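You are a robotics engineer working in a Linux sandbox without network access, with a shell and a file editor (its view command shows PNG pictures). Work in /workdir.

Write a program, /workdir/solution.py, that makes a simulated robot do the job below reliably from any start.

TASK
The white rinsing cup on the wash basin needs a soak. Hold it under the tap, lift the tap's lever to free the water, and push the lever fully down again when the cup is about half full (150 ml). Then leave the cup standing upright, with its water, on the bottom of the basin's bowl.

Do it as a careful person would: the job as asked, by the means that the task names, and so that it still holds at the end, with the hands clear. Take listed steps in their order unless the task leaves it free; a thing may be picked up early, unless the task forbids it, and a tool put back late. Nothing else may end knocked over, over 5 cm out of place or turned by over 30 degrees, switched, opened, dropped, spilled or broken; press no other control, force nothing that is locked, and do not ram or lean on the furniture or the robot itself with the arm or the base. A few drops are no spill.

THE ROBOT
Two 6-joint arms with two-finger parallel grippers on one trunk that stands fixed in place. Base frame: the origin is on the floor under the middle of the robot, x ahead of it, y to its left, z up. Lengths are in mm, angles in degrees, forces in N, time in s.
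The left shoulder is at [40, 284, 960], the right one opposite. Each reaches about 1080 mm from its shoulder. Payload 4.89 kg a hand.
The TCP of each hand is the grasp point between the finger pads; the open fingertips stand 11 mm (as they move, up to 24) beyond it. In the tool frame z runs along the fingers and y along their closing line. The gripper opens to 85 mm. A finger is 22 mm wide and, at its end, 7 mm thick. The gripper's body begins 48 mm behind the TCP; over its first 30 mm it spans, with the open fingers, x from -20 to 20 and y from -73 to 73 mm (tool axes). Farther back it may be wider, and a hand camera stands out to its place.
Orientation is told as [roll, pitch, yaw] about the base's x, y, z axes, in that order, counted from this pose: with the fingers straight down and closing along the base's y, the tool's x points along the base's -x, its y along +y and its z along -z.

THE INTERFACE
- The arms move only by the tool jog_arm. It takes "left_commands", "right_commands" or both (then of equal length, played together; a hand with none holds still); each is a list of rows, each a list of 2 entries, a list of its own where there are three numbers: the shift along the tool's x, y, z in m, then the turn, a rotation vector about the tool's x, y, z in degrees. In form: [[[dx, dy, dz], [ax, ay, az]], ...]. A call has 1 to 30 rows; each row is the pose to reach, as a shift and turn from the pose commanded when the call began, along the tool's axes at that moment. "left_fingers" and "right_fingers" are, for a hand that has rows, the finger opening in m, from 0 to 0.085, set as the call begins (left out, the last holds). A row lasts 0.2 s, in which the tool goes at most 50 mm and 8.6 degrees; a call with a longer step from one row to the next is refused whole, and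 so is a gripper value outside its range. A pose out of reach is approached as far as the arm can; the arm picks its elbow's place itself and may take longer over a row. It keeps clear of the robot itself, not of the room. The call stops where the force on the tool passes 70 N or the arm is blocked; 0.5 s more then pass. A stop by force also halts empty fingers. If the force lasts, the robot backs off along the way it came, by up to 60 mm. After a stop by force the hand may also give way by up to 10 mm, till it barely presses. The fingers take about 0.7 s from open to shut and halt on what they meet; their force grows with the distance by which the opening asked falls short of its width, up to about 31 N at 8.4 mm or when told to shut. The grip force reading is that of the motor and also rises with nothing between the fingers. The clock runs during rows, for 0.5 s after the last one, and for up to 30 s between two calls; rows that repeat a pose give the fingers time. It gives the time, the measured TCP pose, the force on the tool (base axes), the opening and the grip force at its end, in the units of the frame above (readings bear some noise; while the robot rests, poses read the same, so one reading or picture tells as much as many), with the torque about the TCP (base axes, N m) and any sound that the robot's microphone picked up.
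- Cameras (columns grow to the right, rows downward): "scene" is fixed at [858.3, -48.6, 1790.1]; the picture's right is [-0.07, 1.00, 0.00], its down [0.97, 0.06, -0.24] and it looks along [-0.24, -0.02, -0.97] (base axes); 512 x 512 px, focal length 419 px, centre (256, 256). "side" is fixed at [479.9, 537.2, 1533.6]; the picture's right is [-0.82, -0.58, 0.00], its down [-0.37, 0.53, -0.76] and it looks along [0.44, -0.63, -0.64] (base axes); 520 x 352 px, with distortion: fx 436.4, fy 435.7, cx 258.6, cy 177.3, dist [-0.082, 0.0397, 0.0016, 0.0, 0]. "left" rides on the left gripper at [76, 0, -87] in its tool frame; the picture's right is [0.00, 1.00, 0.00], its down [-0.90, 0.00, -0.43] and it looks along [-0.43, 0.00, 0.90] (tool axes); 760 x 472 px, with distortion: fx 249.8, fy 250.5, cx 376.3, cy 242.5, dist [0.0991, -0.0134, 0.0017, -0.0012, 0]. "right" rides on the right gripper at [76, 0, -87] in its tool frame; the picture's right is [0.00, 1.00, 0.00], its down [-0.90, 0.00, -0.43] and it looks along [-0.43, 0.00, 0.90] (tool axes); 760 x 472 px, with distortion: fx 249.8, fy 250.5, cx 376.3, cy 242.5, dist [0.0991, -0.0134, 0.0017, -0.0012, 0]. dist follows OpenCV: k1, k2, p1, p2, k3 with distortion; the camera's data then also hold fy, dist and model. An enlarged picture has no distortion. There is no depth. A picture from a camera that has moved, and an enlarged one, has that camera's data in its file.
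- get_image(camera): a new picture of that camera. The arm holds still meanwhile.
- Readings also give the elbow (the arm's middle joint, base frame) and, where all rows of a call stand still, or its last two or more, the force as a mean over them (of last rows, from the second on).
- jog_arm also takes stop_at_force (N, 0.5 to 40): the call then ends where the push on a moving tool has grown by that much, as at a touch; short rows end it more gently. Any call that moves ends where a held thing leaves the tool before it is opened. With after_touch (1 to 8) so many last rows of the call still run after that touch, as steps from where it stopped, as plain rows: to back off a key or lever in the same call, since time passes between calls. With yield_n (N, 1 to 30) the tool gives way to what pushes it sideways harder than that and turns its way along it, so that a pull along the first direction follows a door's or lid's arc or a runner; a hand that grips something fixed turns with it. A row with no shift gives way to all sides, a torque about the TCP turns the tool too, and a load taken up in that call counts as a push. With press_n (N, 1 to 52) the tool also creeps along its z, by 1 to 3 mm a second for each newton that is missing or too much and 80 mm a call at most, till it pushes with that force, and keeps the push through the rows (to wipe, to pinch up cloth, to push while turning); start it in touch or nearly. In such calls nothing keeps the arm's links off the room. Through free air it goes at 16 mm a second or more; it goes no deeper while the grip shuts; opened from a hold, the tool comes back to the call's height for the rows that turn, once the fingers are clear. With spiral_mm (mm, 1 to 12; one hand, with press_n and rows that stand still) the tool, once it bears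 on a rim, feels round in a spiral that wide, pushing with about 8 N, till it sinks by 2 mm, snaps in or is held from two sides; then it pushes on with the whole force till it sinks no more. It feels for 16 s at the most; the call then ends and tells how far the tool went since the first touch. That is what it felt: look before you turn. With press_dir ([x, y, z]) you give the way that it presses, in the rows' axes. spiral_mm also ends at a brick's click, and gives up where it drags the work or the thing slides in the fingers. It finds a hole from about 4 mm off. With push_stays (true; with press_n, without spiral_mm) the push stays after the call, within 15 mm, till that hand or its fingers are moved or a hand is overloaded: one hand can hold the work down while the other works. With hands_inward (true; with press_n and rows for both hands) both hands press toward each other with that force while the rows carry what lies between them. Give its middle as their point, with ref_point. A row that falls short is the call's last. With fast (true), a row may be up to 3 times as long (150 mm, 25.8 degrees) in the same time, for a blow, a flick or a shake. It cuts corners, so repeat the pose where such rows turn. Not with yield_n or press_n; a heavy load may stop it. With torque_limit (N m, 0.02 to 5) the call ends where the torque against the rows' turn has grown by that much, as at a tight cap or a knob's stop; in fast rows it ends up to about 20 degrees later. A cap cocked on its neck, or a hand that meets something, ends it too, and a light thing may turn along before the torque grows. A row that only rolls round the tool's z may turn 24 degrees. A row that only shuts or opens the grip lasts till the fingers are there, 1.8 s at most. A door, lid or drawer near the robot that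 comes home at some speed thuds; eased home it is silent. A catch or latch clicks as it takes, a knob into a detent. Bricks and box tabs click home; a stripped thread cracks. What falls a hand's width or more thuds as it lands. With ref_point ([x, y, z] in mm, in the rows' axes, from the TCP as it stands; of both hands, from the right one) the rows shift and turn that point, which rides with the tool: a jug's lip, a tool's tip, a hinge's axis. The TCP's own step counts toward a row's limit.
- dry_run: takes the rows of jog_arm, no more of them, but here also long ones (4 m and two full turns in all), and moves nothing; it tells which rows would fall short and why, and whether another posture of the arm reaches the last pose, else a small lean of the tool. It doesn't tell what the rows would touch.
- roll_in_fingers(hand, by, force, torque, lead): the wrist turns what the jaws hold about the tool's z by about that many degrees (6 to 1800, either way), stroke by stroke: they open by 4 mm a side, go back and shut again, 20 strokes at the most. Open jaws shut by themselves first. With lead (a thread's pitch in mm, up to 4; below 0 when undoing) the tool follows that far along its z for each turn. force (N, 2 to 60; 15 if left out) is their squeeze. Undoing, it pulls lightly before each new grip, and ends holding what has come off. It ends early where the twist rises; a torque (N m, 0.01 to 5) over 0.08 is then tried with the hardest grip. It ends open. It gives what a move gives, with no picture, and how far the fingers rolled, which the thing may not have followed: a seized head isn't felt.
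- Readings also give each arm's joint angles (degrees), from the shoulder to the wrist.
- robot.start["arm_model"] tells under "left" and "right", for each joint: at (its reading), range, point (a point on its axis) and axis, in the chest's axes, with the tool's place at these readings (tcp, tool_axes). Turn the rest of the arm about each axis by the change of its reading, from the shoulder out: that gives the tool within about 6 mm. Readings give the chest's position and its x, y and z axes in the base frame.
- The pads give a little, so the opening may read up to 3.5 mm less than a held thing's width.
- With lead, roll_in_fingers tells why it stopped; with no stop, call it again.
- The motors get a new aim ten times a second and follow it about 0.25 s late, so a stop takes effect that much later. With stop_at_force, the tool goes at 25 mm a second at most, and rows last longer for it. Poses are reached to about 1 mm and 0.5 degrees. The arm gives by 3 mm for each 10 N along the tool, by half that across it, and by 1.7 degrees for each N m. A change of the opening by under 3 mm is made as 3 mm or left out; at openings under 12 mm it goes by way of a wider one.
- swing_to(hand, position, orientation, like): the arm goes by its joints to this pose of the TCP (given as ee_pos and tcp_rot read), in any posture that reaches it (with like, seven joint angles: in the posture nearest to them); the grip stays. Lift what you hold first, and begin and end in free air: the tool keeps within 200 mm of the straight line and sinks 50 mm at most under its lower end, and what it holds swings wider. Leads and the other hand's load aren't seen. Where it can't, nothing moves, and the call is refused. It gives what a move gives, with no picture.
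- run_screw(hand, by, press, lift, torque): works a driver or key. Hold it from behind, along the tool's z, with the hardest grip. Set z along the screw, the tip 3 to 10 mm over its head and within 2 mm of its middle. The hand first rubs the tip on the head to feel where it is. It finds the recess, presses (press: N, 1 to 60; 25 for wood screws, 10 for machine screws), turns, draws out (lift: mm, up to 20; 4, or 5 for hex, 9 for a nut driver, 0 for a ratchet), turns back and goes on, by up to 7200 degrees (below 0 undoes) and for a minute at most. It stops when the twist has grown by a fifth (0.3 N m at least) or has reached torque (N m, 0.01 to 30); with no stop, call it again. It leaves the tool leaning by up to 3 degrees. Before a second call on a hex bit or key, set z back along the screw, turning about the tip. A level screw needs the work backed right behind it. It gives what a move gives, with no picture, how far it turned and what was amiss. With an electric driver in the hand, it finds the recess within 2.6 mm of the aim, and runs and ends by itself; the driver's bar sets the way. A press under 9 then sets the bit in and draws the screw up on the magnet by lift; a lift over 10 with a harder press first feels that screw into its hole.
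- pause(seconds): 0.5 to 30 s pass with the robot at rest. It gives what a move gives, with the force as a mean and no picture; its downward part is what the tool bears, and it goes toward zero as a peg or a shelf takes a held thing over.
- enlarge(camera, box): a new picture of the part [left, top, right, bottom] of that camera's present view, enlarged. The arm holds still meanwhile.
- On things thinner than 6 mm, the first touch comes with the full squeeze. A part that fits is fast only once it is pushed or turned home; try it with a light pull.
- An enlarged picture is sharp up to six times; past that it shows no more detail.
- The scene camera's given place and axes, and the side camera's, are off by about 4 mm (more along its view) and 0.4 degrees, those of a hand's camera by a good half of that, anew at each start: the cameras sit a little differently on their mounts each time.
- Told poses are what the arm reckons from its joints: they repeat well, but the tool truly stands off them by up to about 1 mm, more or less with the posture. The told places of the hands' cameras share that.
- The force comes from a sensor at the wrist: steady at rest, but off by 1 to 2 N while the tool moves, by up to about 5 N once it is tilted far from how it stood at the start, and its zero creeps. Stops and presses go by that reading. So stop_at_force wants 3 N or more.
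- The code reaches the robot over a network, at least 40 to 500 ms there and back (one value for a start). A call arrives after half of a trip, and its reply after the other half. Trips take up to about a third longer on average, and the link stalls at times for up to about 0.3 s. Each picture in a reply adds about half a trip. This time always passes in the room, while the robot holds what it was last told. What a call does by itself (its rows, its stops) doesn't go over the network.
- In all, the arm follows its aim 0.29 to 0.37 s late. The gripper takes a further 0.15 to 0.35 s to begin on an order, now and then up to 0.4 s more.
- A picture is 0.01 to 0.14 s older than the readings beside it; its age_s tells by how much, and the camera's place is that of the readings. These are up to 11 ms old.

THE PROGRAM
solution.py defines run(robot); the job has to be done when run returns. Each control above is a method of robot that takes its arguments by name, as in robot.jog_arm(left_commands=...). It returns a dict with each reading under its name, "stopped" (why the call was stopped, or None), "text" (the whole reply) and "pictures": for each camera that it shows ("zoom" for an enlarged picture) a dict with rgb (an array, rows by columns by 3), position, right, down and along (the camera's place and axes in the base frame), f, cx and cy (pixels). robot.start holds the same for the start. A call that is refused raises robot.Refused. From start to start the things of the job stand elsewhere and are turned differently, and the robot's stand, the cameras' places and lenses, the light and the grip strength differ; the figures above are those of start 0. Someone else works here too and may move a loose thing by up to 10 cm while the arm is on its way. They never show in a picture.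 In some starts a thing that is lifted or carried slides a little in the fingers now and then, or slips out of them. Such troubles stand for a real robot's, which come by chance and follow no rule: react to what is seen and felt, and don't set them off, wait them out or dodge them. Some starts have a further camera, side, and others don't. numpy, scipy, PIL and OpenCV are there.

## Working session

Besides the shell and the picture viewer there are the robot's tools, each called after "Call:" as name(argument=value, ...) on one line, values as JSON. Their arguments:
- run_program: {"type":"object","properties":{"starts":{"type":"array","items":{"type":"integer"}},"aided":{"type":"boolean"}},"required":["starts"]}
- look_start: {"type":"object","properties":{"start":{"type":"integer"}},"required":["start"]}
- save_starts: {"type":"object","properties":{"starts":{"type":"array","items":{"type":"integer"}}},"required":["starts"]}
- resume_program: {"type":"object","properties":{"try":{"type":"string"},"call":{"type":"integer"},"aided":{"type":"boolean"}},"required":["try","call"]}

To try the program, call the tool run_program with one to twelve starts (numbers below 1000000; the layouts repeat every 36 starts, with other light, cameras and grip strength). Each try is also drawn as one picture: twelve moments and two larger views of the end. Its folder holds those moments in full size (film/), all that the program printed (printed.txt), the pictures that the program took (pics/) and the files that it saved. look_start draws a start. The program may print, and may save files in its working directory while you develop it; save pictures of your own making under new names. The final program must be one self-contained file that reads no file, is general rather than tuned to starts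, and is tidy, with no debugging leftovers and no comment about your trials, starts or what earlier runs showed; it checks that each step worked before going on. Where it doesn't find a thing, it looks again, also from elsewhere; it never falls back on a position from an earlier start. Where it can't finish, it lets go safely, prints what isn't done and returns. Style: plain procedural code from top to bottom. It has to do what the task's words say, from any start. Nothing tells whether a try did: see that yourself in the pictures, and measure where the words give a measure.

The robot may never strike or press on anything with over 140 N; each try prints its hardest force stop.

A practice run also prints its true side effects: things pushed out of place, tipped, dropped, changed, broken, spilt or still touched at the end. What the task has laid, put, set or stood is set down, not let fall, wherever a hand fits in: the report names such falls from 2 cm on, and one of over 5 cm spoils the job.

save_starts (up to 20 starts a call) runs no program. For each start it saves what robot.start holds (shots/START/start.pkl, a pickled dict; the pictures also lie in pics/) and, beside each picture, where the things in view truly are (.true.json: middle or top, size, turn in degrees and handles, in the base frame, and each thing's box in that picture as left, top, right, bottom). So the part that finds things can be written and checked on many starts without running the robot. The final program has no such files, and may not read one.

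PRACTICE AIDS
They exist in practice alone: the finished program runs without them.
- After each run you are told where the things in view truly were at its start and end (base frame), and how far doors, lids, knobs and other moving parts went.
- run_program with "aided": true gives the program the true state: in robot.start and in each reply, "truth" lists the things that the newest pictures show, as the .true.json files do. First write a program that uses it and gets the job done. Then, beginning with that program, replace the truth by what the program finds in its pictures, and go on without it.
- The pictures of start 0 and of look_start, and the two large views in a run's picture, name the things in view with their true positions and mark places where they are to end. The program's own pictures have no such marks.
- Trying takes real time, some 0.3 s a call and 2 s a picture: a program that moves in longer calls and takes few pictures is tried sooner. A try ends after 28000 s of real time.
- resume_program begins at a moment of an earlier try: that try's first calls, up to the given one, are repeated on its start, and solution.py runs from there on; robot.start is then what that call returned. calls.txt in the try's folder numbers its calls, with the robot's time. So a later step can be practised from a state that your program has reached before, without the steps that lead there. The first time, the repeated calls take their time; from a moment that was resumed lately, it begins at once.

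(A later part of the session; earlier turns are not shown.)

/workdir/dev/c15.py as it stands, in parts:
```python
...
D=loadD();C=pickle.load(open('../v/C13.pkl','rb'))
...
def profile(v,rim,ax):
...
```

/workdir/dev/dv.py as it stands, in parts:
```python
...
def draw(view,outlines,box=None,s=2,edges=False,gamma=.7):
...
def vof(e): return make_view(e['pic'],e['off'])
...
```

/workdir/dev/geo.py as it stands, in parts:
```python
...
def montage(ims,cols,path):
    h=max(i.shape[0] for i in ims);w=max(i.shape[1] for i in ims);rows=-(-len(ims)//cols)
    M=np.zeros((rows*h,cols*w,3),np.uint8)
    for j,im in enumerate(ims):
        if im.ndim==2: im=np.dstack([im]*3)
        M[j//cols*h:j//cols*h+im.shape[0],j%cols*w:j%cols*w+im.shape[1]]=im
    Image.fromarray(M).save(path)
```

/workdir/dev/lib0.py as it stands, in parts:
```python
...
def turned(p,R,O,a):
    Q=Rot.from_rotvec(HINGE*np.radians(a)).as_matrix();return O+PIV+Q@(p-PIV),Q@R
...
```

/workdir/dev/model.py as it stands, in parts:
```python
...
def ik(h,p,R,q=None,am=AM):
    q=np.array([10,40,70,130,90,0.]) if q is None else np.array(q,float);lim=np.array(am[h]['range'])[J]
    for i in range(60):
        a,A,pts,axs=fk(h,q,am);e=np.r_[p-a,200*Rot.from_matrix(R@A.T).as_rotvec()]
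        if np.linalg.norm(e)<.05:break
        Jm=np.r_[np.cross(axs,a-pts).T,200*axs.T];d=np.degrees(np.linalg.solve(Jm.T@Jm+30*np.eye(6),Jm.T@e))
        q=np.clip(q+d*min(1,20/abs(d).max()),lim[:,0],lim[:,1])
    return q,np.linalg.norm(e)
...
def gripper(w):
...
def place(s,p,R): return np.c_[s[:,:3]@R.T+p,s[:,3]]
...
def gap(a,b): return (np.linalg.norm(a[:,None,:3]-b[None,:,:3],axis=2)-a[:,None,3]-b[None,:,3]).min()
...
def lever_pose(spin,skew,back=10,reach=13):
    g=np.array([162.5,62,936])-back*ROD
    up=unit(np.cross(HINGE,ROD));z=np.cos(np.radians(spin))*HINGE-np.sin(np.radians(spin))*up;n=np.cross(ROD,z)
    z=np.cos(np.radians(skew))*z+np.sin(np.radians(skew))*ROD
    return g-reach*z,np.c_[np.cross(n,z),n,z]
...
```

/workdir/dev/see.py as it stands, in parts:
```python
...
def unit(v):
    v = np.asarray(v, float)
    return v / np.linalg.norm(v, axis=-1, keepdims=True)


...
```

```bash
cd /workdir && cat dev/lib0.py dev/lib1.py dev/e7.py
```

```text
import numpy as np, cv2, pickle, time
from scipy.spatial.transform import Rotation as Rot
np.set_printoptions(precision=2,suppress=True,linewidth=170)
R0=np.diag([-1.,1.,-1.])
CAM=np.array([76.,0,-87.])
S={}
def unit(v): v=np.asarray(v,float);return v/np.linalg.norm(v)
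def pose(h):
    r=S['r'];return np.array(r[h+'_ee_pos'],float),Rot.from_euler('xyz',r[h+'_tcp_rot'],degrees=True).as_matrix()@R0
def note(r):
    if 'left_ee_pos' in r:S['r']=r
    return r
def row(p0,Ra,p,R):
    return [(Ra.T@(p-p0)/1000).tolist(),Rot.from_matrix(Ra.T@R).as_rotvec(degrees=True).tolist()]
def move(robot,goals,step=40,turn=7,hold=1,**kw):
    cur={h:pose(h) for h in goals};n=1
    for h,(p,R) in goals.items():
        n=max(n,np.linalg.norm(p-cur[h][0])/step,np.degrees(Rot.from_matrix(cur[h][1].T@R).magnitude())/turn)
    n=int(np.ceil(n));ts=list(np.arange(1,n+1)/n)+[1]*hold
    while ts:
        part,ts=ts[:30],ts[30:];args={}
        for h,(p,R) in goals.items():
            pa,Ra=cur[h];rv=Rot.from_matrix(Ra.T@R).as_rotvec();p0,Rn=pose(h)
            args[h+'_commands']=[row(p0,Rn,pa+(p-pa)*t,Ra@Rot.from_rotvec(rv*t).as_matrix()) for t in part]
        r=note(robot.jog_arm(**args,**kw))
        if r['stopped']:print('STOPPED',r['stopped']);break
    for h,(p,R) in goals.items():
        q,Q=pose(h);print('t',r['time'],h,'at',q,'err',q-p,'rot err %.2f'%np.degrees(Rot.from_matrix(Q.T@R).magnitude()),'F',r[h+'_contact_force'],'T',r[h+'_wrist_torque'],'w',r[h+'_width'],r[h+'_grip_force'],r[h+'_joint angles'])
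    return r
def cam_pose(c,target,lift=0):
    c=np.array(c,float);d=unit(np.array(target)-c);y=unit(np.cross([0,0,1],d))
    a=np.radians(25.5+lift);u=np.cross(y,d)
    z=np.cos(a)*d+np.sin(a)*u;R=np.c_[np.cross(y,z),y,z]
    return c-R@CAM,R
def project(p,P):
    P=np.asarray(P,float);q=(P-p['position'])@np.array([p['right'],p['down'],p['along']]).T
    x=q[...,0]/q[...,2];y=q[...,1]/q[...,2]
    if p.get('dist') is not None:
        k1,k2,p1,p2,k3=p['dist'];r=x*x+y*y;g=1+k1*r+k2*r*r+k3*r**3
        x,y=x*g+2*p1*x*y+p2*(r+2*x*x),y*g+p1*(r+2*y*y)+2*p2*x*y
    return np.stack([p['cx']+p['f']*x,p['cy']+p.get('fy',p['f'])*y],-1)
def snap(robot,cam,target=None,half=80):
    r=note(robot.get_image(camera=cam));p=r['pictures'][cam]
    if target is None:return p
    return zoom(robot,cam,p,target,half)
def zoom(robot,cam,p,target,half):
    u,v=project(p,target);h=half*p['f']/np.linalg.norm(np.array(target)-p['position'])
    H,W=p['rgb'].shape[:2]
    box=[int(max(0,u-h)),int(max(0,v-h)),int(min(W,u+h)),int(min(H,v+h))]
    r=note(robot.enlarge(camera=cam,box=box));z=r['pictures']['zoom'];print('zoom',cam,box,z['rgb'].shape,z['f'],z['cx'],z['cy'])
    return z
def thing(r,name):
    return next((t for t in r.get('truth',[]) if t['name']==name),None)
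def grasp_pose(c,phi,tau,rho,r=39.5,dz=0):
    phi,tau,rho=np.radians([phi,tau,rho]);er=np.array([np.cos(phi),np.sin(phi),0]);et=np.array([np.sin(phi),-np.cos(phi),0]);up=np.array([0,0,1.])
    w=-np.cos(rho)*up-np.sin(rho)*er;y=np.cos(rho)*er-np.sin(rho)*up;z=np.cos(tau)*w+np.sin(tau)*et
    return np.array(c)+(r+10*np.tan(rho))*er-12*np.sin(tau)*et+dz*up,np.c_[np.cross(y,z),y,z]
def fingers(robot,h,w,n=1):
    r=note(robot.jog_arm(**{h+'_commands':[[[0,0,0],[0,0,0]]]*n,h+'_fingers':w/1000}))
    print('fingers',h,r[h+'_width'],r[h+'_grip_force'],'F',r[h+'_contact_force'],'T',r[h+'_wrist_torque'],r['stopped']);return r
ROD=unit([-10,29,8.]);HINGE=unit([.94,.33,0]);PIV=np.array([183,4,905.])
def lever_pose(spin,skew,back=10,reach=13):
    g=np.array([162.5,62,936])-back*ROD
    up=unit(np.cross(HINGE,ROD));z=np.cos(np.radians(spin))*HINGE-np.sin(np.radians(spin))*up;n=np.cross(ROD,z)
    z=np.cos(np.radians(skew))*z+np.sin(np.radians(skew))*ROD
    return g-reach*z,np.c_[np.cross(n,z),n,z]
def turned(p,R,O,a):
    Q=Rot.from_rotvec(HINGE*np.radians(a)).as_matrix();return O+PIV+Q@(p-PIV),Q@R
def brief(r):
    c=thing(r,'rinsing cup');l=thing(r,'basin tap lever');k=thing(r,'basin tap heat collar')
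    return (c and {a:b for a,b in c.items() if a not in('name','size','box')}),l and l['now'],k and k['now']
def wait(robot,s):
    r=note(robot.pause(seconds=s));print('pause t',r['time'],'L',r['left_contact_force'],r['left_wrist_torque'],r['left_width'],'R',r['right_contact_force'],brief(r));return r
AIM={}
def sync(h): AIM[h]=pose(h)
def go(robot,goals,speed=150,spin=30,hold=0,quiet=False,**kw):
    for h in goals:
        if h not in AIM:sync(h)
    cur={h:AIM[h] for h in goals};T=.4
    for h,(p,R) in goals.items():
        T=max(T,1.5*np.linalg.norm(p-cur[h][0])/speed,1.5*np.degrees(Rot.from_matrix(cur[h][1].T@R).magnitude())/spin)
    n=int(np.ceil(T/.2));u=np.arange(1,n+1)/n;ts=list(u*u*(3-2*u))+[1]*hold
    while ts:
        part,ts=ts[:30],ts[30:];args={};new={}
        for h,(p,R) in goals.items():
            pa,Ra=cur[h];rv=Rot.from_matrix(Ra.T@R).as_rotvec();L=[(pa+(p-pa)*t,Ra@Rot.from_rotvec(rv*t).as_matrix()) for t in part]
            args[h+'_commands']=[row(*AIM[h],*q) for q in L];new[h]=L[-1]
        r=note(robot.jog_arm(**args,**kw));AIM.update(new)
        if r['stopped']:
            print('STOPPED',r['stopped'][:60])
            for h in goals:sync(h)
            break
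    for h,(p,R) in goals.items():
        q,Q=pose(h)
        if not quiet:print('t',r['time'],h,'at',q-S['O'],'err',q-p,'%.2f'%np.degrees(Rot.from_matrix(Q.T@R).magnitude()),'F',r[h+'_contact_force'],'w',r[h+'_width'],cupstate())
    return r
def cupstate():
    r=S['r'];c=thing(r,'rinsing cup');l=thing(r,'basin tap lever');k=thing(r,'basin tap heat collar')
    return (c and ((np.array(c['centre'])-S['O']).tolist(),c['yaw'],c['tilt'],c['foot_top_z'])),l and l['now'],k and k['now']
LOG=[]
def keep(tag,cam,robot):
    p=snap(robot,cam);p['cam']=cam;LOG.append((tag,p,S['r']));return p
def gp(c,phi): return grasp_pose(c,phi,30,17,dz=-5)
class Lost(Exception):pass
def carry(robot,goal,**kw):
    r=go(robot,{'left':goal},**kw)
    if r['stopped'] or r['left_width']<3:
        print('TEXT',r['text'][:600])
        if r['left_width']<3 or 'left' in r['stopped'] and 'force' not in r['stopped']:raise Lost
def run(robot):
    try:job(robot)
    except Lost:
        print('LOST',cupstate());wait(robot,2);print(cupstate());keep('lost','left',robot);keep('lost','right',robot)
    pickle.dump([(t,p,{k:v for k,v in r.items() if k not in('pictures','text')}) for t,p,r in LOG],open('log.pkl','wb'))
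def job(robot):
    note(robot.start);O=S['O']=np.array(thing(robot.start,'wash basin')['top'])*[1,1,0]
    home={h:pose(h) for h in('left','right')}
    for h in home:
        p=dict(robot.start['pictures'][h],cam=h);LOG.append(('start',p,robot.start))
    def cupc(): return np.array(thing(S['r'],'rinsing cup')['centre'])+[0,0,48]
    sr=cam_pose(O+[-50,-110,1020],O+[110,10,840],0)
    go(robot,{'right':sr,'left':cam_pose(O+[-50,190,1020],O+[130,90,840],0)},speed=240,spin=42)
    keep('survey','right',robot);keep('survey','left',robot)
    p,R=gp(cupc(),90)
    go(robot,{'left':(p+[0,0,50],R)},left_fingers=.036,spin=42,speed=200)
    for i in range(4):
        keep('hover','left',robot);c=cupc();p,R=gp(c,90)
        if np.linalg.norm(p+[0,0,50]-AIM['left'][0])>3:
            go(robot,{'left':(p+[0,0,50],R)});continue
        go(robot,{'left':(p,R)},stop_at_force=4)
        keep('astride','left',robot)
        if np.linalg.norm(cupc()-c)<4:break
        go(robot,{'left':(p+[0,0,50],R)})
    fingers(robot,'left',0,3)
    b=c-O;y=max(b[1],118)
    carry(robot,gp(O+[b[0]-3,y,917],90),speed=50)
    carry(robot,gp(O+[b[0]-10,y,930],90),speed=50)
    keep('held','left',robot)
    carry(robot,gp(O+[40,100,928],80),speed=100)
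    carry(robot,gp(O+[20,20,858],68),speed=100)
    keep('held','left',robot);keep('heldR','right',robot)
    lp,lR=lever_pose(54,2)
    carry(robot,gp(O+[66,3,858],68),speed=60)
    keep('held','left',robot);keep('heldR','right',robot)
    go(robot,{'right':(O+lp-50*lR[:,2],lR)},speed=200,spin=42,right_fingers=.03)
    keep('prelever','right',robot);wait(robot,3)
    go(robot,{'right':(O+lp,lR)},speed=80,hold=1)
    keep('lever','right',robot)
    fingers(robot,'right',8,3)
    keep('fill','right',robot)
    a=[5.5,6,6.5,7][int(abs(O[1]*7+c[0]+c[1]))%4];print('OPEN',a)
    go(robot,{'right':turned(lp,lR,O,a)})
    t0=S['r']['time']
    while S['r']['time']-t0<{5.5:18,6:14,6.5:11,7:9}[a]:
        keep('fill','right',robot);r=wait(robot,.9)
    keep('stream','left',robot)
    go(robot,{'right':turned(lp,lR,O,-6)},spin=42)
    keep('shut','right',robot);wait(robot,1)
    go(robot,{'right':turned(lp,lR,O,-1.5)});keep('shut','right',robot)
    fingers(robot,'right',30,3)
    go(robot,{'right':(O+lp-50*lR[:,2],lR)},speed=80);wait(robot,3)
    keep('held','left',robot);keep('postlever','right',robot)
    go(robot,{'right':sr},right_fingers=.085,speed=200,spin=42)
    carry(robot,gp(O+[15,0,855],68),speed=60)
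    keep('held','left',robot);keep('heldR','right',robot)
    carry(robot,gp(O+[0,0,800],60),speed=60)
    keep('held','left',robot);keep('heldR','right',robot)
    go(robot,{'left':gp(O+[0,0,755],60)},speed=20,stop_at_force=3)
    p,R=AIM['left'];go(robot,{'left':(p-[0,0,1.5],R)})
    fingers(robot,'left',36,4);keep('stands','left',robot)
    go(robot,{'left':(p+[0,0,50],R)},speed=80)
    keep('above','left',robot);keep('end','right',robot)
    go(robot,{'left':cam_pose(O+[-50,190,1020],O+[50,40,760],0)},speed=200,spin=42)
    keep('end','left',robot)
```

```bash
cd /workdir && cat dev/c13.py dev/c15.py dev/c16.py dev/dv.py
```

```text
from dv import *
def fit_basin(views,parts,spread,blurs=(3,2,1)):
    outs=[joined([p(v['eye']) for p in parts]) for v in views];spread=np.array(spread,float)
    def score(X,b): return np.mean([support(v,placed(o,X+G),b).mean(1) for v,o in zip(views,outs)],0)-.002*((X/spread)**2).sum(1)
    x,q=climb(score,np.zeros(4),spread,blurs);return x+G,q
def search_cup(views):
    x,y=np.mgrid[135:200:5,-215:216:5].reshape(2,-1);rims=np.c_[x,y,0*x+916.]
    sc=np.mean([support(v,cup_outline(v['eye'],rims,UP),3).mean(1) for v in views],0);k=sc.argmax()
    far=sc[np.linalg.norm(rims-rims[k],axis=1)>25].max()
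    return fit_cup(views,rims[k],UP,(4,2,.04)),sc[k],far
D=loadD();E={}
for s in D:
    L=D[s];G=RNG.normal(size=4)*[2,2,3,.8];vs=[vof(L[2]),vof(L[3])]
    x,q=fit_basin(vs,[tap_outline,drain_outline,lambda e:BASIN_EDGES],(4,4,5,1.5));E.setdefault('survey',[]).append(np.r_[x,q])
    G=RNG.normal(size=4)*[1,1,1,0]
    for j,e in enumerate(L):
        if e['tag'] in('prelever','lever'):
            x,q=fit_basin([vof(e)],[tap_outline],(2,2,2,.3),(2,1));E.setdefault(e['tag'],[]).append(np.r_[x,q])
        if j==len(L)-8 or j==7:
            x,q=fit_basin([vof(e)],[drain_outline],(2,2,.5,.3),(2,1));E.setdefault('drainL',[]).append(np.r_[x,q])
            x,q=fit_basin([vof(e),vof(L[j+1])],[drain_outline],(2,2,1,.3),(2,1));E.setdefault('drainLR',[]).append(np.r_[x,q])
    c,t=cup_truth(L[3])
    for k,v in(('cupLR',vs),('cupL',vs[1:]),('cupH',[vof(L[4])]),('cupA',[vof(L[5])]),('none',[vof(L[-1])])):
        (rim,ax,q),a,b=search_cup(v);E.setdefault(k,[]).append(np.r_[rim-48*ax-c,a,b,q])
for k,a in E.items():
    a=np.array(a);print('%9s'%k,len(a),a.mean(0),a.std(0)[:4],'max',abs(a).max(0),'min',a.min(0)[3:])
from dv import *
import re,warnings;warnings.simplefilter('ignore')
D=loadD();C=pickle.load(open('../v/C13.pkl','rb'))
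DEPTHS=np.arange(10,97,.5)
def sight_gap(eye,P,a,b):
    pts=np.linspace(a,b,8);d=unit(P-eye);q=pts-eye
    return np.sqrt(np.maximum((q*q).sum(1)-(d@q.T)**2,0)).min(-1)
def profile(v,rim,ax):
    f=unit((rim-v['eye'])*[1,1,0]);s=np.cross(UP,f);a=np.radians(np.arange(-20,70,1.5))[None,:,None];d=DEPTHS[:,None,None]
    P=rim-d*ax/ax[2]+(37.5-d*.066)*(np.cos(a)*f+np.sin(a)*s);u,w=project(v,P);H,W=v['rgb'].shape[:2]
    mouth=P+(v['eye']-P)*(((rim-P)@ax)/((v['eye']-P)@ax))[...,None]
    ok=(u>1)&(u<W-2)&(w>1)&(w<H-2)&(np.linalg.norm(mouth-rim,axis=2)<37)&(sight_gap(v['eye'],P,(120,4,878),(89,3.7,890))>13.5)&(sight_gap(v['eye'],P,(91,3.7,872),(91,3.7,885))>10)
    ok&=sight_gap(v['eye'],P,(91,3.7,870),(91,3.7,800))>5
    L=np.log(cv2.remap(cv2.GaussianBlur(v['rgb'].astype(np.float32),(0,0),.8),u,w,cv2.INTER_LINEAR)+3);L[~ok]=np.nan
    k=4;S=sum(L[k+i+1:len(L)-k+i+1] if i<k-1 else L[2*k:] for i in range(1,k))-sum(L[k-i-1:len(L)-k-i-1] for i in range(1,k));S/=k-1
    n=np.isfinite(S[...,0]).sum(1);lum=np.nanmedian(S.mean(2),1);blue=np.nanmean(S[...,2]-S[...,0],1)
    return DEPTHS[k:-k],lum,blue,n
if __name__=='__main__':
  ims=[]
  for s in D:
    L=D[s];F=[e for e in L if e['tag']=='fill'];F=[F[i] for i in np.linspace(0,len(F)-1,5).round().astype(int)]+[e for e in L if e['tag'] in('shut','postlever','prelever')]
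    for e in F:
        d,lum,blue,n=profile(vof(e),*C[s][:2]);im=np.full((100,160,3),255,np.uint8);im[70]=200;im[:,0]=0;im[58]=230
        for y,c in((lum*120,(0,0,0)),(blue*240,(0,0,255)),(n*1.,(0,170,0))):
            y=np.nan_to_num(y);cv2.polylines(im,[np.c_[np.arange(len(d))*160/len(d),np.clip(70-y,1,98)].astype(np.int32)],False,c)
        cv2.putText(im,'%d %s'%(s,e['tag']),(3,95),0,.35,(200,0,0));ims.append(im)
  montage(ims,9,'../v/a.png')
from c15 import *
import model as M,lib0
pic=D[0][13]['pic'];v0=vof(D[0][13])
def window(lp,lR,rim,ax=UP):
    v=dict(v0,eye=lp+lR@LENS,axes=lR@LENS_AXES);d,l,b,n=profile(v,np.array(rim,float),unit(ax));return n[np.searchsorted(d,[36,48,70])]
for spin,skew,back in[(54,2,10),(54,-6,10),(54,10,10),(54,18,10),(58,2,10),(50,2,10),(58,10,10),(54,2,14)]:
    lp,lR=lib0.lever_pose(spin,skew,back);p,R=lib0.turned(lp,lR,0,5.5);out=[]
    for rim in[(66,5,858),(70,5,858),(68,-5,858),(68,12,858),(68,5,850),(68,5,863)]:out.append(str(window(p,R,rim)))
    g=M.place(M.gripper(30),lp,lR);q,e=M.ik('right',lp+[805,3,0],lR,[0,40,70,130,90,-80]);O=np.array([805,-147,0.]);qq,_=M.ik('right',lp+O,lR,[0,40,70,130,90,-80]);A=M.arm('right',qq);A[:,:3]-=O
    pl,Rl=lib0.grasp_pose([68,5,858],68,30,17,r=37,dz=-5);ql,_=M.ik('left',pl+O,Rl);B=M.arm('left',ql);B[:,:3]-=O
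    print(spin,skew,back,' '.join(out),'tap %.0f bottle %.0f elbow %.0f arms %.0f'%(M.gap(g,M.TAP),M.gap(g,M.BOTTLE),q[2],M.gap(np.vstack([g,A]),np.vstack([M.place(M.gripper(9),pl,Rl),B]))))
print()
def level(e,s):
    d,l,b,n=profile(vof(e),*C[s][:2]);z=np.nan_to_num(b)*np.sqrt(np.minimum(n,16));k=z.argmax();return d[k] if z[k]>.15 else np.nan
rows=[]
for s in D:
    txt=open(f'../runs/013_start{s}/printed.txt').read();W=[(float(a),float(b)) for a,b in re.findall(r'pause t ([\d.]+) L \[[^,]*,[^,]*, ([^\]]*)\]',txt)]
    L=D[s];F=[e for e in L if e['tag']=='fill'][1:];t=np.array([e['r']['time'] for e in F]);d=np.array([level(e,s) for e in F]);ok=np.isfinite(d)
    fin=[level(e,s) for e in L if e['tag'] in('shut','postlever')];lev=th(F[-1]['r'],'basin tap lever')['now']
    c=np.polyfit(t[ok]-t[0],d[ok],2) if ok.sum()>3 else [0,0,0]
    print(s,'lever',lev,'d',d,'final',fin,'dW %.1f %.1f'%(W[0][1]-W[-1][1],W[0][1]-W[-2][1]));rows.append((fin[-1],W[0][1]-W[-1][1],W[0][1]-W[-2][1]))
r=np.array(rows);print(r.mean(0),r.std(0))
import pickle,glob,time,numpy as np,cv2
from geo import start,truth,basin_frame,montage
from see import *
np.set_printoptions(precision=2,suppress=True,linewidth=170)
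def draw(view,outlines,box=None,s=2,edges=False,gamma=.7):
    im=(255*(view['rgb']/255.)**gamma).astype(np.uint8)
    if edges: im=np.dstack([np.clip(255-255*np.linalg.norm(view['edges'],axis=2),0,255).astype(np.uint8)]*3)
    if box is None: box=(0,0,im.shape[1],im.shape[0])
    x0,y0,x1,y1=[int(b) for b in box];x0=max(x0,0);y0=max(y0,0)
    im=cv2.resize(np.ascontiguousarray(im[y0:y1,x0:x1]),None,fx=s,fy=s,interpolation=cv2.INTER_CUBIC)
    for k,o in enumerate(outlines):
        u,v=project(view,o[0].reshape(-1,3))
        for a,b in zip(u,v):
            if abs(a)<3000 and abs(b)<3000: cv2.circle(im,(int(((a-x0+.5)*s-.5)*16),int(((b-y0+.5)*s-.5)*16)),18,[(255,0,0),(0,200,255),(0,255,0),(255,0,255)][k%4],-1,cv2.LINE_AA,4)
    return im
def around(view,P,half):
    u,v=project(view,np.array(P,float)[None]);return (u[0]-half,v[0]-half,u[0]+half,v[0]+half)
def logs(pat='013*'):
    return {int(d.split('start')[1]):pickle.load(open(d+'/log.pkl','rb')) for d in sorted(glob.glob('/workdir/runs/'+pat))}
def th(r,name): return next((t for t in r.get('truth',[]) if t['name']==name),None)
from scipy.ndimage import map_coordinates
def proj64(view,P):
    q=(P-view['eye'])@view['axes'];x=q[...,0]/q[...,2];y=q[...,1]/q[...,2];k1,k2,p1,p2,_=view['dist'];r=x*x+y*y;g=1+r*(k1+r*k2)
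    return np.stack([view['cx']+view['f']*(x*g+2*p1*x*y+p2*(r+2*x*x)),view['cy']+view['fy']*(y*g+p1*(r+2*y*y)+2*p2*x*y)],-1)
def measure(view,P,T,reach=3,near=2.):
    """nearest strong subpixel edge along the normal: target px, normal, weight"""
    if 'grey' not in view:
        g=cv2.GaussianBlur(view['rgb'].astype(np.float32).mean(2),(0,0),1.);view['grey']=(cv2.Sobel(g,-1,1,0)/8,cv2.Sobel(g,-1,0,1)/8)
    a=proj64(view,P);d=unit(proj64(view,P+T*.1)-a);n=np.c_[-d[:,1],d[:,0]];s=np.arange(-reach-.25,reach+.26,.25)
    q=a[:,None]+n[:,None]*s[:,None];gx,gy=[map_coordinates(g,[q[...,1],q[...,0]],order=1) for g in view['grey']]
    gn=abs(gx*n[:,:1]+gy*n[:,1:]);gt=abs(gx*d[:,:1]+gy*d[:,1:]);gn=cv2.GaussianBlur(gn,(0,0),1.5,sigmaY=.01)
    pk=(gn[:,1:-1]>gn[:,:-2])&(gn[:,1:-1]>=gn[:,2:])&(gn>2*gt)[:,1:-1];val=pk*gn[:,1:-1]*np.exp(-(s[1:-1]/near)**2/2);k=val.argmax(1)+1;i=np.arange(len(P))
    g0=gn[i,k];w=(val.max(1)>0)*g0**2/(g0**2+1.5**2)
    return a+n*s[k][:,None],n,w,s[k]
def vof(e): return make_view(e['pic'],e['off'])
def loadD(n='D13'): return pickle.load(open(f'/workdir/v/{n}.pkl','rb'))
def cup_truth(e):
    c=th(e['r'],'rinsing cup');return np.array(c['centre'])-e['O'],c['tilt']
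def bundle(fn,q0,sig,V,reach=(5,5,4,3,2,2),ymax=275):
    q0=np.array(q0,float);q=q0.copy();sig=np.array(sig,float)
    for rc in reach:
        H=np.diag(1/sig**2);g=(q-q0)/sig**2;R=[];Wt=[]
        for v in V:
            P,T=[a.reshape(-1,3) for a in fn(q,v)];t,n,w,s=measure(v,P,T,rc,rc*.7);a=proj64(v,P)
            ok=(a[:,0]>5)&(a[:,0]<755)&(a[:,1]>5)&(a[:,1]<467)&((a[:,1]<ymax)|(abs(a[:,0]-376)<v.get('gap',0)))&(((P-v['eye'])@v['axes'])[:,2]>20);w=w*ok
            r=-s;J=np.array([((proj64(v,fn(q+.01*e,v)[0].reshape(-1,3))-a)*n).sum(1)/.01 for e in np.eye(len(q))]).T;W=w/(1+(r/1.)**2)/9
            H+=J.T@(J*W[:,None]);g+=J.T@(W*r);R.append(np.where(w>.4,r,np.nan));Wt.append(np.where(ok,w,np.nan))
        q=q-1.3*np.linalg.solve(H,g)
    print(fn.__name__,q.round(1).tolist(),'res %.2f'%np.nanmedian(abs(np.array(R))),'w %.2f'%np.nanmean(Wt));return q
```

```bash
cd /workdir && cat dev/geo.py dev/model.py dev/show.py; ls runs; ls runs/013_start0; cat runs/013_start14/printed.txt 2>/dev/null | head
```

```text
import pickle,json,glob,os,numpy as np,cv2
from PIL import Image,ImageDraw
np.set_printoptions(precision=1,suppress=True,linewidth=160)
def start(i): return pickle.load(open(f'/workdir/shots/{i}/start.pkl','rb'))
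def truth(i):
    th={}
    for f in glob.glob(f'/workdir/shots/{i}/pics/*.true.json'):
        for t in json.load(open(f))['things']: th[t['name']]=t
    return th
def loadpic(png):
    p=json.load(open(png[:-4]+'.json'))
    for k in('position','right','down','along','dist'):
        if k in p:p[k]=np.array(p[k],float)
    p['rgb']=np.array(Image.open(png).convert('RGB'));return p
def K(p): return np.array([[p['f'],0,p['cx']],[0,p.get('fy',p['f']),p['cy']],[0,0,1.]])
def Rc(p): return np.array([p['right'],p['down'],p['along']],float)
def project(p,P):
    P=np.asarray(P,float);q=(P-p['position'])@Rc(p).T
    x=q[...,0]/q[...,2];y=q[...,1]/q[...,2]
    if p.get('dist') is not None:
        k1,k2,p1,p2,k3=p['dist'];r=x*x+y*y;g=1+k1*r+k2*r*r+k3*r**3
        x,y=x*g+2*p1*x*y+p2*(r+2*x*x),y*g+p1*(r+2*y*y)+2*p2*x*y
    return np.stack([p['cx']+p['f']*x,p['cy']+p.get('fy',p['f'])*y],-1)
def ray(p,uv):
    d=p.get('dist');d=np.zeros(5) if d is None else np.asarray(d,float)
    n=cv2.undistortPointsIter(np.array(uv,float).reshape(-1,1,2),K(p),d,None,None,(3,50,1e-9)).reshape(-1,2)
    v=np.c_[n,np.ones(len(n))]@Rc(p);v/=np.linalg.norm(v,axis=1)[:,None]
    return v[0] if np.ndim(uv)==1 else v
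def plane(p,uv,val,ax=2):
    v=ray(p,uv);t=(val-p['position'][ax])/v[...,ax];return p['position']+v*t[...,None]
def tri(obs):
    A=np.zeros((3,3));b=np.zeros(3);L=[]
    for p,uv in obs:
        v=ray(p,uv);M=np.eye(3)-np.outer(v,v);A+=M;b+=M@p['position'];L.append((M,p['position']))
    X=np.linalg.solve(A,b);return X,np.array([np.linalg.norm(M@(X-o)) for M,o in L])
def basin_frame(b):
    a=np.radians(b['yaw']+90);R=np.array([[np.cos(a),-np.sin(a),0],[np.sin(a),np.cos(a),0],[0,0,1]])
    return np.array([b['top'][0],b['top'][1],0.]),R
def to_frame(p,o,R):
    q=dict(p);q['position']=R.T@(np.asarray(p['position'])-o)
    for k in('right','down','along'):q[k]=R.T@np.asarray(p[k])
    return q
def bpic(i,cam):
    o,R=basin_frame(truth(i)['wash basin']);return to_frame(start(i)['pictures'][cam],o,R)
def ortho(p,z,x0,x1,y0,y1,s=1.0):
    X,Y=np.meshgrid(np.arange(x1,x0,-s),np.arange(y1,y0,-s),indexing='ij')
    uv=project(p,np.stack([X,Y,np.full_like(X,z)],-1)).astype(np.float32)
    return cv2.remap(p['rgb'],uv[...,0],uv[...,1],cv2.INTER_LINEAR)
def grid(im,x1,y1,s,step):
    im=im.copy();H,W=im.shape[:2]
    for x in range(int(np.floor(x1/step))*step,int(x1-H*s),-step):
        r=int((x1-x)/s);im[r,::3]=(0,255,255);cv2.putText(im,str(x),(2,r-2),0,.35,(255,255,0))
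    for y in range(int(np.floor(y1/step))*step,int(y1-W*s),-step):
        c=int((y1-y)/s);im[::3,c]=(0,255,255);cv2.putText(im,str(y),(c+2,10),0,.35,(255,255,0))
    return im
def montage(ims,cols,path):
    h=max(i.shape[0] for i in ims);w=max(i.shape[1] for i in ims);rows=-(-len(ims)//cols)
    M=np.zeros((rows*h,cols*w,3),np.uint8)
    for j,im in enumerate(ims):
        if im.ndim==2: im=np.dstack([im]*3)
        M[j//cols*h:j//cols*h+im.shape[0],j%cols*w:j%cols*w+im.shape[1]]=im
    Image.fromarray(M).save(path)
from geo import *
from scipy.spatial.transform import Rotation as Rot
from lib0 import grasp_pose,unit
AM=start(0)['arm_model'];CH=np.array([0,0,960.])
J=[0,1,3,4,5,6]
def fk(h,q,am=AM):
    m=am[h];R=np.eye(3);t=np.zeros(3);pts=[];axs=[]
    for j,a in zip(J,q):
        p=np.array(m['point'][j])+CH;ax=unit(m['axis'][j]);pts.append(R@p+t);axs.append(R@ax)
        Q=Rot.from_rotvec(ax*np.radians(a-m['at'][j])).as_matrix();t=R@(p-Q@p)+t;R=R@Q
    return R@(np.array(m['tcp'])+CH)+t,R@np.array(m['tool_axes']).T,np.array(pts),np.array(axs)
def ik(h,p,R,q=None,am=AM):
    q=np.array([10,40,70,130,90,0.]) if q is None else np.array(q,float);lim=np.array(am[h]['range'])[J]
    for i in range(60):
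        a,A,pts,axs=fk(h,q,am);e=np.r_[p-a,200*Rot.from_matrix(R@A.T).as_rotvec()]
        if np.linalg.norm(e)<.05:break
        Jm=np.r_[np.cross(axs,a-pts).T,200*axs.T];d=np.degrees(np.linalg.solve(Jm.T@Jm+30*np.eye(6),Jm.T@e))
        q=np.clip(q+d*min(1,20/abs(d).max()),lim[:,0],lim[:,1])
    return q,np.linalg.norm(e)
def chain(a,b,r,r2=None):
    a,b=np.array(a,float),np.array(b,float);r2=r if r2 is None else r2;n=int(np.linalg.norm(b-a)/(min(r,r2)*.7))+2;t=np.linspace(0,1,n)[:,None]
    return np.c_[a+(b-a)*t,r+(r2-r)*t]
def gripper(w):
    s=[];th=np.arcsin((w/2-5.7)/57.5);zj=-77.5+57.5*np.cos(th);a=np.radians(40)-th;dy,dz=31.5*np.cos(a)+3.76*np.sin(a),31.5*np.sin(a)-3.76*np.cos(a)
    for g in(-1,1):
        for x in(-7.5,0,7.5): s.append(chain([x,g*(w/2+3.7),zj+6],[x,g*(w/2+3.7),zj+41],3.8))
        for x in(-13,0,13): s.append(chain([x,g*(w/2+7.5),zj],[x,g*13.2,-77.5],6.5))
        for x in(-7,7):
            s.append(chain([x,g*(w/2+7.5),zj+3],[x,g*(w/2+25.5),zj-6.5],7));s.append(chain([x,g*(w/2+25.5),zj-6.5],[x,g*(30.6+dy),-83.5+dz],7));s.append(chain([x,g*30.6,-83.5],[x,g*(30.6+dy),-83.5+dz],7))
    s+= [chain([0,-22,-72],[0,22,-72],20),chain([0,0,-112],[0,0,-150],39),chain([30,0,-120],[80,0,-100],8),[[82,0,-99,27]]]
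    return np.vstack(s)
def place(s,p,R): return np.c_[s[:,:3]@R.T+p,s[:,3]]
def arm(h,q,am=AM):
    p,R,P,A=fk(h,q,am);z=R[:,2];lat=unit(P[4]-P[3]);w2=unit(P[5]-P[4])
    return np.vstack([chain(p-150*z,P[5]-20*z,40),chain(P[4]-20*w2,P[4]+60*w2,40),chain(P[3]-20*lat,P[4],42),chain(P[2],P[3],45,40),chain(P[2],P[2]+130*lat,58),chain(P[1],P[2]+130*lat,55)])
def gap(a,b): return (np.linalg.norm(a[:,None,:3]-b[None,:,:3],axis=2)-a[:,None,3]-b[None,:,3]).min()
TAP=np.vstack([chain([183.5,4,830],[183.5,4,903],22.5),chain([165,4,856],[125,4,880],14,12),chain([125,4,880],[94,4,890],12),chain([92.3,3.5,878],[92.3,3.5,885],8.5)])
LEVER=np.vstack([chain([179,15,919],[172.5,33,928],7,5.5),chain([172.5,33,928],[163.5,59,935.2],5.5)])
BOTTLE=chain([181,-167,850],[181,-167,1030],42,35)
def cupshape(c):
    s=[]
    for a in np.radians(np.arange(0,360,10)):
        e=np.array([np.cos(a),np.sin(a),0]);s.append(chain(c+41*e-[0,0,3],c+41*e-[0,0,7],3));s.append(chain(c+36*e-[0,0,12],c+30*e-[0,0,93],3))
    return np.vstack(s)
def Rz(a): return Rot.from_euler('z',a,degrees=True).as_matrix()
ROD=unit([-10,29,8.]);HINGE=unit([.94,.33,0]);PIV=np.array([183,4,905.])
def lever_pose(spin,skew,back=10,reach=13):
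    g=np.array([162.5,62,936])-back*ROD
    up=unit(np.cross(HINGE,ROD));z=np.cos(np.radians(spin))*HINGE-np.sin(np.radians(spin))*up;n=np.cross(ROD,z)
    z=np.cos(np.radians(skew))*z+np.sin(np.radians(skew))*ROD
    return g-reach*z,np.c_[np.cross(n,z),n,z]
if __name__=='__main__':
    print(ik('left',np.array([990.1,153.8,924.4]),grasp_pose([0,0,0],90,35,5)[1]))
    GR=gripper(11);GO=gripper(30);GL=gripper(9);c=np.array([72,10,858.])
    print('cup-tap',gap(cupshape(c),TAP))
    for spin in(30,40,50):
      for skew in(0,15,30):
        p,R=lever_pose(spin,skew);g=place(GO,p,R)
        out=[f'spin {spin} skew {skew} x{R[:,0].round(1)} tap {gap(g,TAP):.0f} bottle {gap(g,BOTTLE):.0f} wall {237-(g[:,0]+g[:,3]).max():.0f}']
        for O in([805,3,0],[805,-147,0],[755,-197,0]):
            O=np.array(O,float);q,e=ik('right',p+O,R,[0,40,70,130,90,-80]);A=arm('right',q);A[:,:3]-=O;out.append(f'el {q[2]:.0f} j5 {q[4]:.0f} j6 {q[5]:.0f} e{e:.0f} ymin {(A[:,1]-A[:,3]).min():.0f}')
            if O[1]==-147: AR=np.vstack([g,A]);OO=O
        for phi in(75,60,45,30):
            pl,Rl=grasp_pose(c,phi,33,16);q,e=ik('left',pl+OO,Rl);A=arm('left',q);A[:,:3]-=OO;gl=place(GL,pl,Rl)
            out.append(f'{phi}:{gap(np.vstack([gl,A]),AR):.0f}')
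        print(' | '.join(out))
    for tau in(25,33,40):
      for phi in(90,75,60,45,30):
        pl,Rl=grasp_pose(c,phi,tau,16);gl=place(GL,pl,Rl);out=[]
        for O in([805,3,0],[805,-147,0],[755,-197,0]):
            O=np.array(O,float);q,e=ik('left',pl+O,Rl);A=arm('left',q);A[:,:3]-=O;out.append(f'el {q[2]:.0f} e{e:.0f} ymax {(A[:,1]+A[:,3]).max():.0f}')
        print(tau,phi,f'tap {gap(gl,TAP):.0f} lever {gap(gl,LEVER):.0f} stream {gap(gl,chain([92,3.5,872],[92,3.5,770],2)):.0f}',out)
import sys,re
for l in open(sys.argv[1]):
    l=re.sub(r"'centre': |'foot_top_z': |'yaw': |'tilt': ",'',l.rstrip());l=re.sub(r'\.0(?=[\],])','',l);l=re.sub(r'(?<=\d) \[[-\d., ]+\]$','',l) if l.startswith('t ') else l
    print(re.sub(r' +',' ',l)[:200])
003_start16
005_start14
006_start14
007_start27
008_start27
009_start27
010_start12
011_start3
012_start14
013_start0
013_start1
013_start10
013_start12
013_start2
013_start34
013_start4
013_start5
013_start6
013_start7
013_start8
013_start9
calls.txt
film
film.png
log.pkl
pics
printed.txt
solution.py
```

View /workdir/start0/pics/000_scene.png

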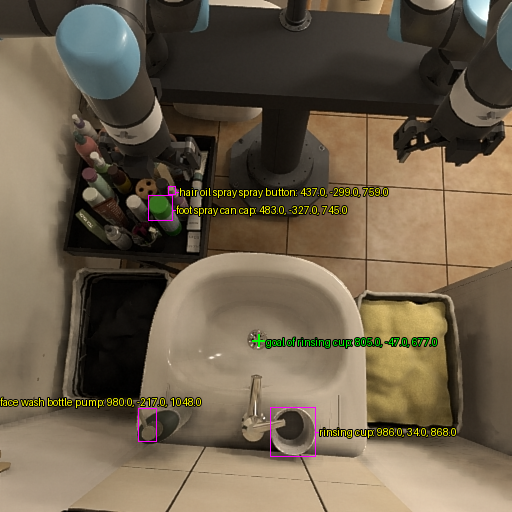

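```bash
cd /workdir && sed -n 1,200p runs/013_start0/printed.txt | cut -c1-260; nproc; free -g
```

```text
t 3.5 right at [ 33.  -48.1 969. ] err [ 0.18 -0.21  0.27] 0.13 F [0.5, -0.2, -0.2] w 85.2 (([181.0, 81.0, 868.0], 20.0, 0, [819.0, 916.0]), -0.0, 0.0)
t 3.5 left at [ 41.4 139.4 970.4] err [0.27 0.03 0.17] 0.25 F [-0.8, 0.7, -0.4] w 85.2 (([181.0, 81.0, 868.0], 20.0, 0, [819.0, 916.0]), -0.0, 0.0)
t 7.0 left at [174.9 123.6 960.7] err [-0.1   0.04 -0.3 ] 0.21 F [-0.7, 1.0, -0.9] w 35.7 (([181.0, 81.0, 868.0], 20.0, 0, [819.0, 916.0]), -0.0, 0.0)
t 10.7 left at [174.8 123.7 911.4] err [-0.2   0.14  0.4 ] 0.15 F [-0.2, 0.6, -0.4] w 35.7 (([181.0, 81.0, 868.0], 20.0, 0, [819.0, 916.0]), -0.0, 0.0)
fingers left 9.3 30.5 F [-0.3, 0.8, -0.4] T [-0.03, -0.04, -0.03] None
t 15.6 left at [172.  161.  911.9] err [ 0.    0.44 -0.1 ] 0.11 F [-0.4, 0.4, -0.8] w 9.3 (([178.0, 120.0, 870.0], 20.0, 2, [820.0, 920.0]), -0.0, 0.0)
t 17.2 left at [165.2 160.4 925.3] err [ 0.2  -0.16  0.3 ] 0.11 F [-0.1, 0.6, -1.5] w 9.3 (([171.0, 119.0, 883.0], 20.0, 2, [833.0, 933.0]), -0.0, 0.0)
t 20.8 left at [ 42.1 143.1 923.4] err [0.62 0.15 0.4 ] 0.31 F [0.5, 0.6, -1.3] w 9.3 (([41.0, 101.0, 881.0], 10.0, 2, [831.0, 931.0]), -0.0, 0.0)
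t 23.6 left at [ 30.7  61.8 853.1] err [0.32 0.09 0.1 ] 0.41 F [-0.3, 0.8, -1.1] w 9.3 (([21.0, 21.0, 810.0], -2.0, 2, [761.0, 860.0]), -0.0, 0.0)
t 27.2 left at [ 77.1  44.7 853.4] err [ 0.72 -0.01  0.4 ] 0.35 F [-0.4, 0.3, -1.3] w 9.3 (([67.0, 4.0, 811.0], -2.0, 2, [761.0, 861.0]), -0.0, 0.0)
t 32.0 right at [135.4  26.6 982.8] err [-0.29  0.15  0.59] 0.25 F [1.3, 0.0, 0.6] w 29.7 (([67.0, 4.0, 811.0], -2.0, 2, [761.0, 861.0]), -0.0, 0.0)
pause t 36.4 L [-0.3, 0.6, -1.4] [-0.08, -0.08, -0.03] 9.3 R [1.3, -0.2, 0.0] ({'centre': [872.0, -43.0, 811.0], 'yaw': -2.0, 'tilt': 2, 'foot_top_z': [761.0, 861.0]}, -0.0, 0.0)
t 38.7 right at [159.   48.  943.6] err [-0.47  0.6   0.07] 0.26 F [1.1, -0.1, 0.4] w 29.7 (([67.0, 5.0, 811.0], -2.0, 2, [761.0, 861.0]), -0.0, 0.0)
fingers right 13.5 18.3 F [-1.7, -0.4, 0.4] T [0.14, 0.29, -0.08] None
OPEN 7
t 43.5 right at [159.9  43.6 948.1] err [-1.25  0.97 -1.09] 0.67 F [-2.8, 0.3, -3.2] w 13.2 (([67.0, 4.0, 811.0], -2.0, 2, [761.0, 861.0]), 5.8, -1.2)
pause t 45.8 L [-0.2, 0.3, -1.5] [-0.01, -0.05, -0.02] 9.3 R [-1.6, 0.7, -2.6] ({'centre': [872.0, -43.0, 811.0], 'yaw': -2.0, 'tilt': 2, 'foot_top_z': [761.0, 861.0]}, 5.9, -1.3)
pause t 48.1 L [-0.3, 0.1, -1.8] [0.03, -0.07, 0.01] 9.3 R [-1.2, 1.0, -2.8] ({'centre': [872.0, -43.0, 811.0], 'yaw': -2.0, 'tilt': 2, 'foot_top_z': [761.0, 860.0]}, 6.0, -1.3)
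pause t 50.6 L [-0.6, 0.4, -2.4] [0.0, -0.13, 0.0] 9.3 R [-1.1, 0.8, -2.4] ({'centre': [872.0, -43.0, 811.0], 'yaw': -2.0, 'tilt': 2, 'foot_top_z': [761.0, 860.0]}, 6.0, -1.3)
pause t 52.9 L [-0.2, 0.5, -2.7] [0.01, -0.08, -0.01] 9.3 R [-0.9, 1.1, -2.8] ({'centre': [872.0, -43.0, 810.0], 'yaw': -2.0, 'tilt': 2, 'foot_top_z': [761.0, 860.0]}, 6.1, -1.3)
t 55.1 right at [157.7  49.  942.9] err [-0.52 -1.95  4.67] 0.84 F [-1.6, -5.4, 4.5] w 14.4 (([67.0, 5.0, 810.0], -2.0, 2, [761.0, 860.0]), -0.0, -1.7)
pause t 57.5 L [-0.1, 0.5, -2.7] [0.03, -0.06, -0.03] 9.3 R [-2.0, -5.1, 4.7] ({'centre': [872.0, -42.0, 811.0], 'yaw': -2.0, 'tilt': 2, 'foot_top_z': [761.0, 860.0]}, -0.0, -1.7)
t 58.9 right at [157.7  48.5 942.7] err [-1.44  0.16  0.46] 0.74 F [-4.1, 0.0, -0.1] w 13.2 (([67.0, 4.0, 810.0], -2.0, 2, [761.0, 860.0]), 0.0, -2.2)
fingers right 29.7 0.0 F [1.2, 0.0, 0.4] T [-0.01, 0.17, 0.07] None
t 63.8 right at [136.2  26.4 982.1] err [ 0.51 -0.05 -0.11] 0.45 F [1.2, 0.0, 0.2] w 29.7 (([68.0, 4.0, 810.0], -2.0, 2, [761.0, 860.0]), -0.0, -2.4)
pause t 67.7 L [-0.2, 0.4, -2.9] [0.03, -0.08, -0.03] 9.3 R [1.2, 0.0, 0.4] ({'centre': [873.0, -43.0, 810.0], 'yaw': -2.0, 'tilt': 2, 'foot_top_z': [761.0, 860.0]}, -0.0, -2.4)
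t 72.6 right at [ 32.5 -47.9 968.4] err [-0.32 -0.01 -0.33] 0.17 F [0.8, 0.1, 0.2] w 85.2 (([68.0, 4.0, 810.0], -2.0, 2, [761.0, 860.0]), -0.0, -2.4)
t 75.0 left at [ 25.6  42.  849.8] err [ 0.22  0.29 -0.2 ] 0.40 F [0.3, 0.4, -2.6] w 9.3 (([16.0, 2.0, 807.0], -2.0, 2, [758.0, 857.0]), -0.0, -2.4)
t 78.6 left at [ 16.8  39.6 795. ] err [ 0.72 -0.26  0.  ] 0.26 F [0.0, 0.6, -2.1] w 9.3 (([2.0, 1.0, 752.0], -10.0, 2, [703.0, 802.0]), -0.0, -2.4)
STOPPED stopped in row 12 (left hand): the force on the tool changed
t 83.0 left at [ 16.5  39.8 767.5] err [ 0.42 -0.06 17.5 ] 0.23 F [-0.4, 0.4, -1.8] w 9.3 (([1.0, 1.0, 725.0], -10.0, 2, [675.0, 774.0]), -0.0, -2.4)
t 84.4 left at [ 16.6  40.1 767.5] err [0.1 0.3 1.5] 0.27 F [-0.9, 0.8, 1.4] w 9.3 (([2.0, 1.0, 725.0], -10.0, 2, [675.0, 775.0]), -0.0, -2.4)
fingers left 35.7 0.0 F [-0.1, 0.2, -0.4] T [-0.02, -0.02, 0.02] None
t 90.2 left at [ 16.7  40.2 817.5] err [0.2 0.4 0. ] 0.27 F [-0.4, 0.0, -0.8] w 35.7 (([0.0, 0.0, 724.0], -13.0, 1, [675.0, 773.0]), -0.0, -2.4)
t 93.8 left at [ -0.6 117.2 946. ] err [ 0.04  1.23 -0.33] 0.38 F [0.2, 0.1, -0.1] w 35.7 (([0.0, 0.0, 724.0], -13.0, 1, [675.0, 773.0]), -0.0, -2.4)
2
               total        used        free      shared  buff/cache   available
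Mem:               3           0           2           0           0           3
Swap:              0           0           0
```

```bash
cd /workdir/dev && cat > c17.py <<'EOF'
from c15 import *
import model as M,lib0
v0=vof(D[0][13])
def window(lp,lR,rim,ax=UP):
    v=dict(v0,eye=lp+lR@LENS,axes=lR@LENS_AXES);d,l,b,n=profile(v,np.array(rim,float),unit(ax));return n[np.searchsorted(d,[36,48,60,75])]
for spin,skew,back in[(54,2,10),(56,2,12),(57,2,12),(58,2,12),(58,2,10),(60,2,10)]:
    lp,lR=lib0.lever_pose(spin,skew,back);p,R=lib0.turned(lp,lR,0,5.5);out=[]
    for rim in[(67,3,855),(65,3,857),(69,3,853),(67,-2,855),(67,8,855)]:out.append(str(window(p,R,rim)))
    g=M.place(M.gripper(30),lp,lR);q,e=M.ik('right',lp+[805,3,0],lR,[0,40,70,130,90,-80]);q2,e2=M.ik('right',lp-50*lR[:,2]+[805,3,0],lR,[0,40,70,130,90,-80])
    print(spin,skew,back,' '.join(out),'tap %.0f bottle %.0f elbow %.0f %.0f'%(M.gap(g,M.TAP),M.gap(g,M.BOTTLE),q[2],q2[2]),'eye',(lp+lR@LENS).round())
ims=[]
for s in(0,5):
    L=D[s]
    for tag in('prelever','fill','postlever'):
        e=[e for e in L if e['tag']==tag][-1];ims.append(draw(vof(e),[],s=.66))
montage(ims,3,'../v/a.png')
EOF
python c17.py; sed -n 1,12p ../runs/013_start0/calls.txt | cut -c1-200
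```

```text
54 2 10 [ 7 14 17 20] [ 6 14 16 18] [ 8 14 20 22] [ 9 12 13 14] [ 5 12 16 26] tap 26 bottle 44 elbow 30 41 eye [144. -57. 989.]
56 2 12 [13 20 24 28] [11 20 23 25] [15 21 27 30] [15 18 20 22] [11 20 23 34] tap 24 bottle 42 elbow 27 38 eye [147. -58. 991.]
57 2 12 [15 22 27 31] [13 22 26 29] [17 23 30 34] [17 20 22 25] [13 23 26 38] tap 24 bottle 42 elbow 25 36 eye [148. -58. 991.]
58 2 12 [16 25 30 35] [15 24 28 32] [19 25 32 38] [19 23 25 29] [16 25 29 42] tap 24 bottle 42 elbow 23 34 eye [150. -58. 992.]
58 2 10 [14 24 27 34] [13 21 26 31] [17 24 30 37] [17 22 24 27] [14 22 27 41] tap 26 bottle 43 elbow 23 34 eye [149. -56. 993.]
60 2 10 [19 29 34 42] [17 27 32 39] [21 29 36 46] [21 27 31 35] [19 28 34 50] tap 26 bottle 43 elbow 17 29 eye [152. -56. 995.]
1 3.5 s jog_arm
2 3.9 s get_image
3 4.4 s get_image
4 7.0 s jog_arm
5 7.5 s get_image
6 10.7 s jog_arm
7 11.0 s get_image
8 13.4 s jog_arm
9 15.6 s jog_arm
10 17.2 s jog_arm
11 17.6 s get_image
12 20.8 s jog_arm
```

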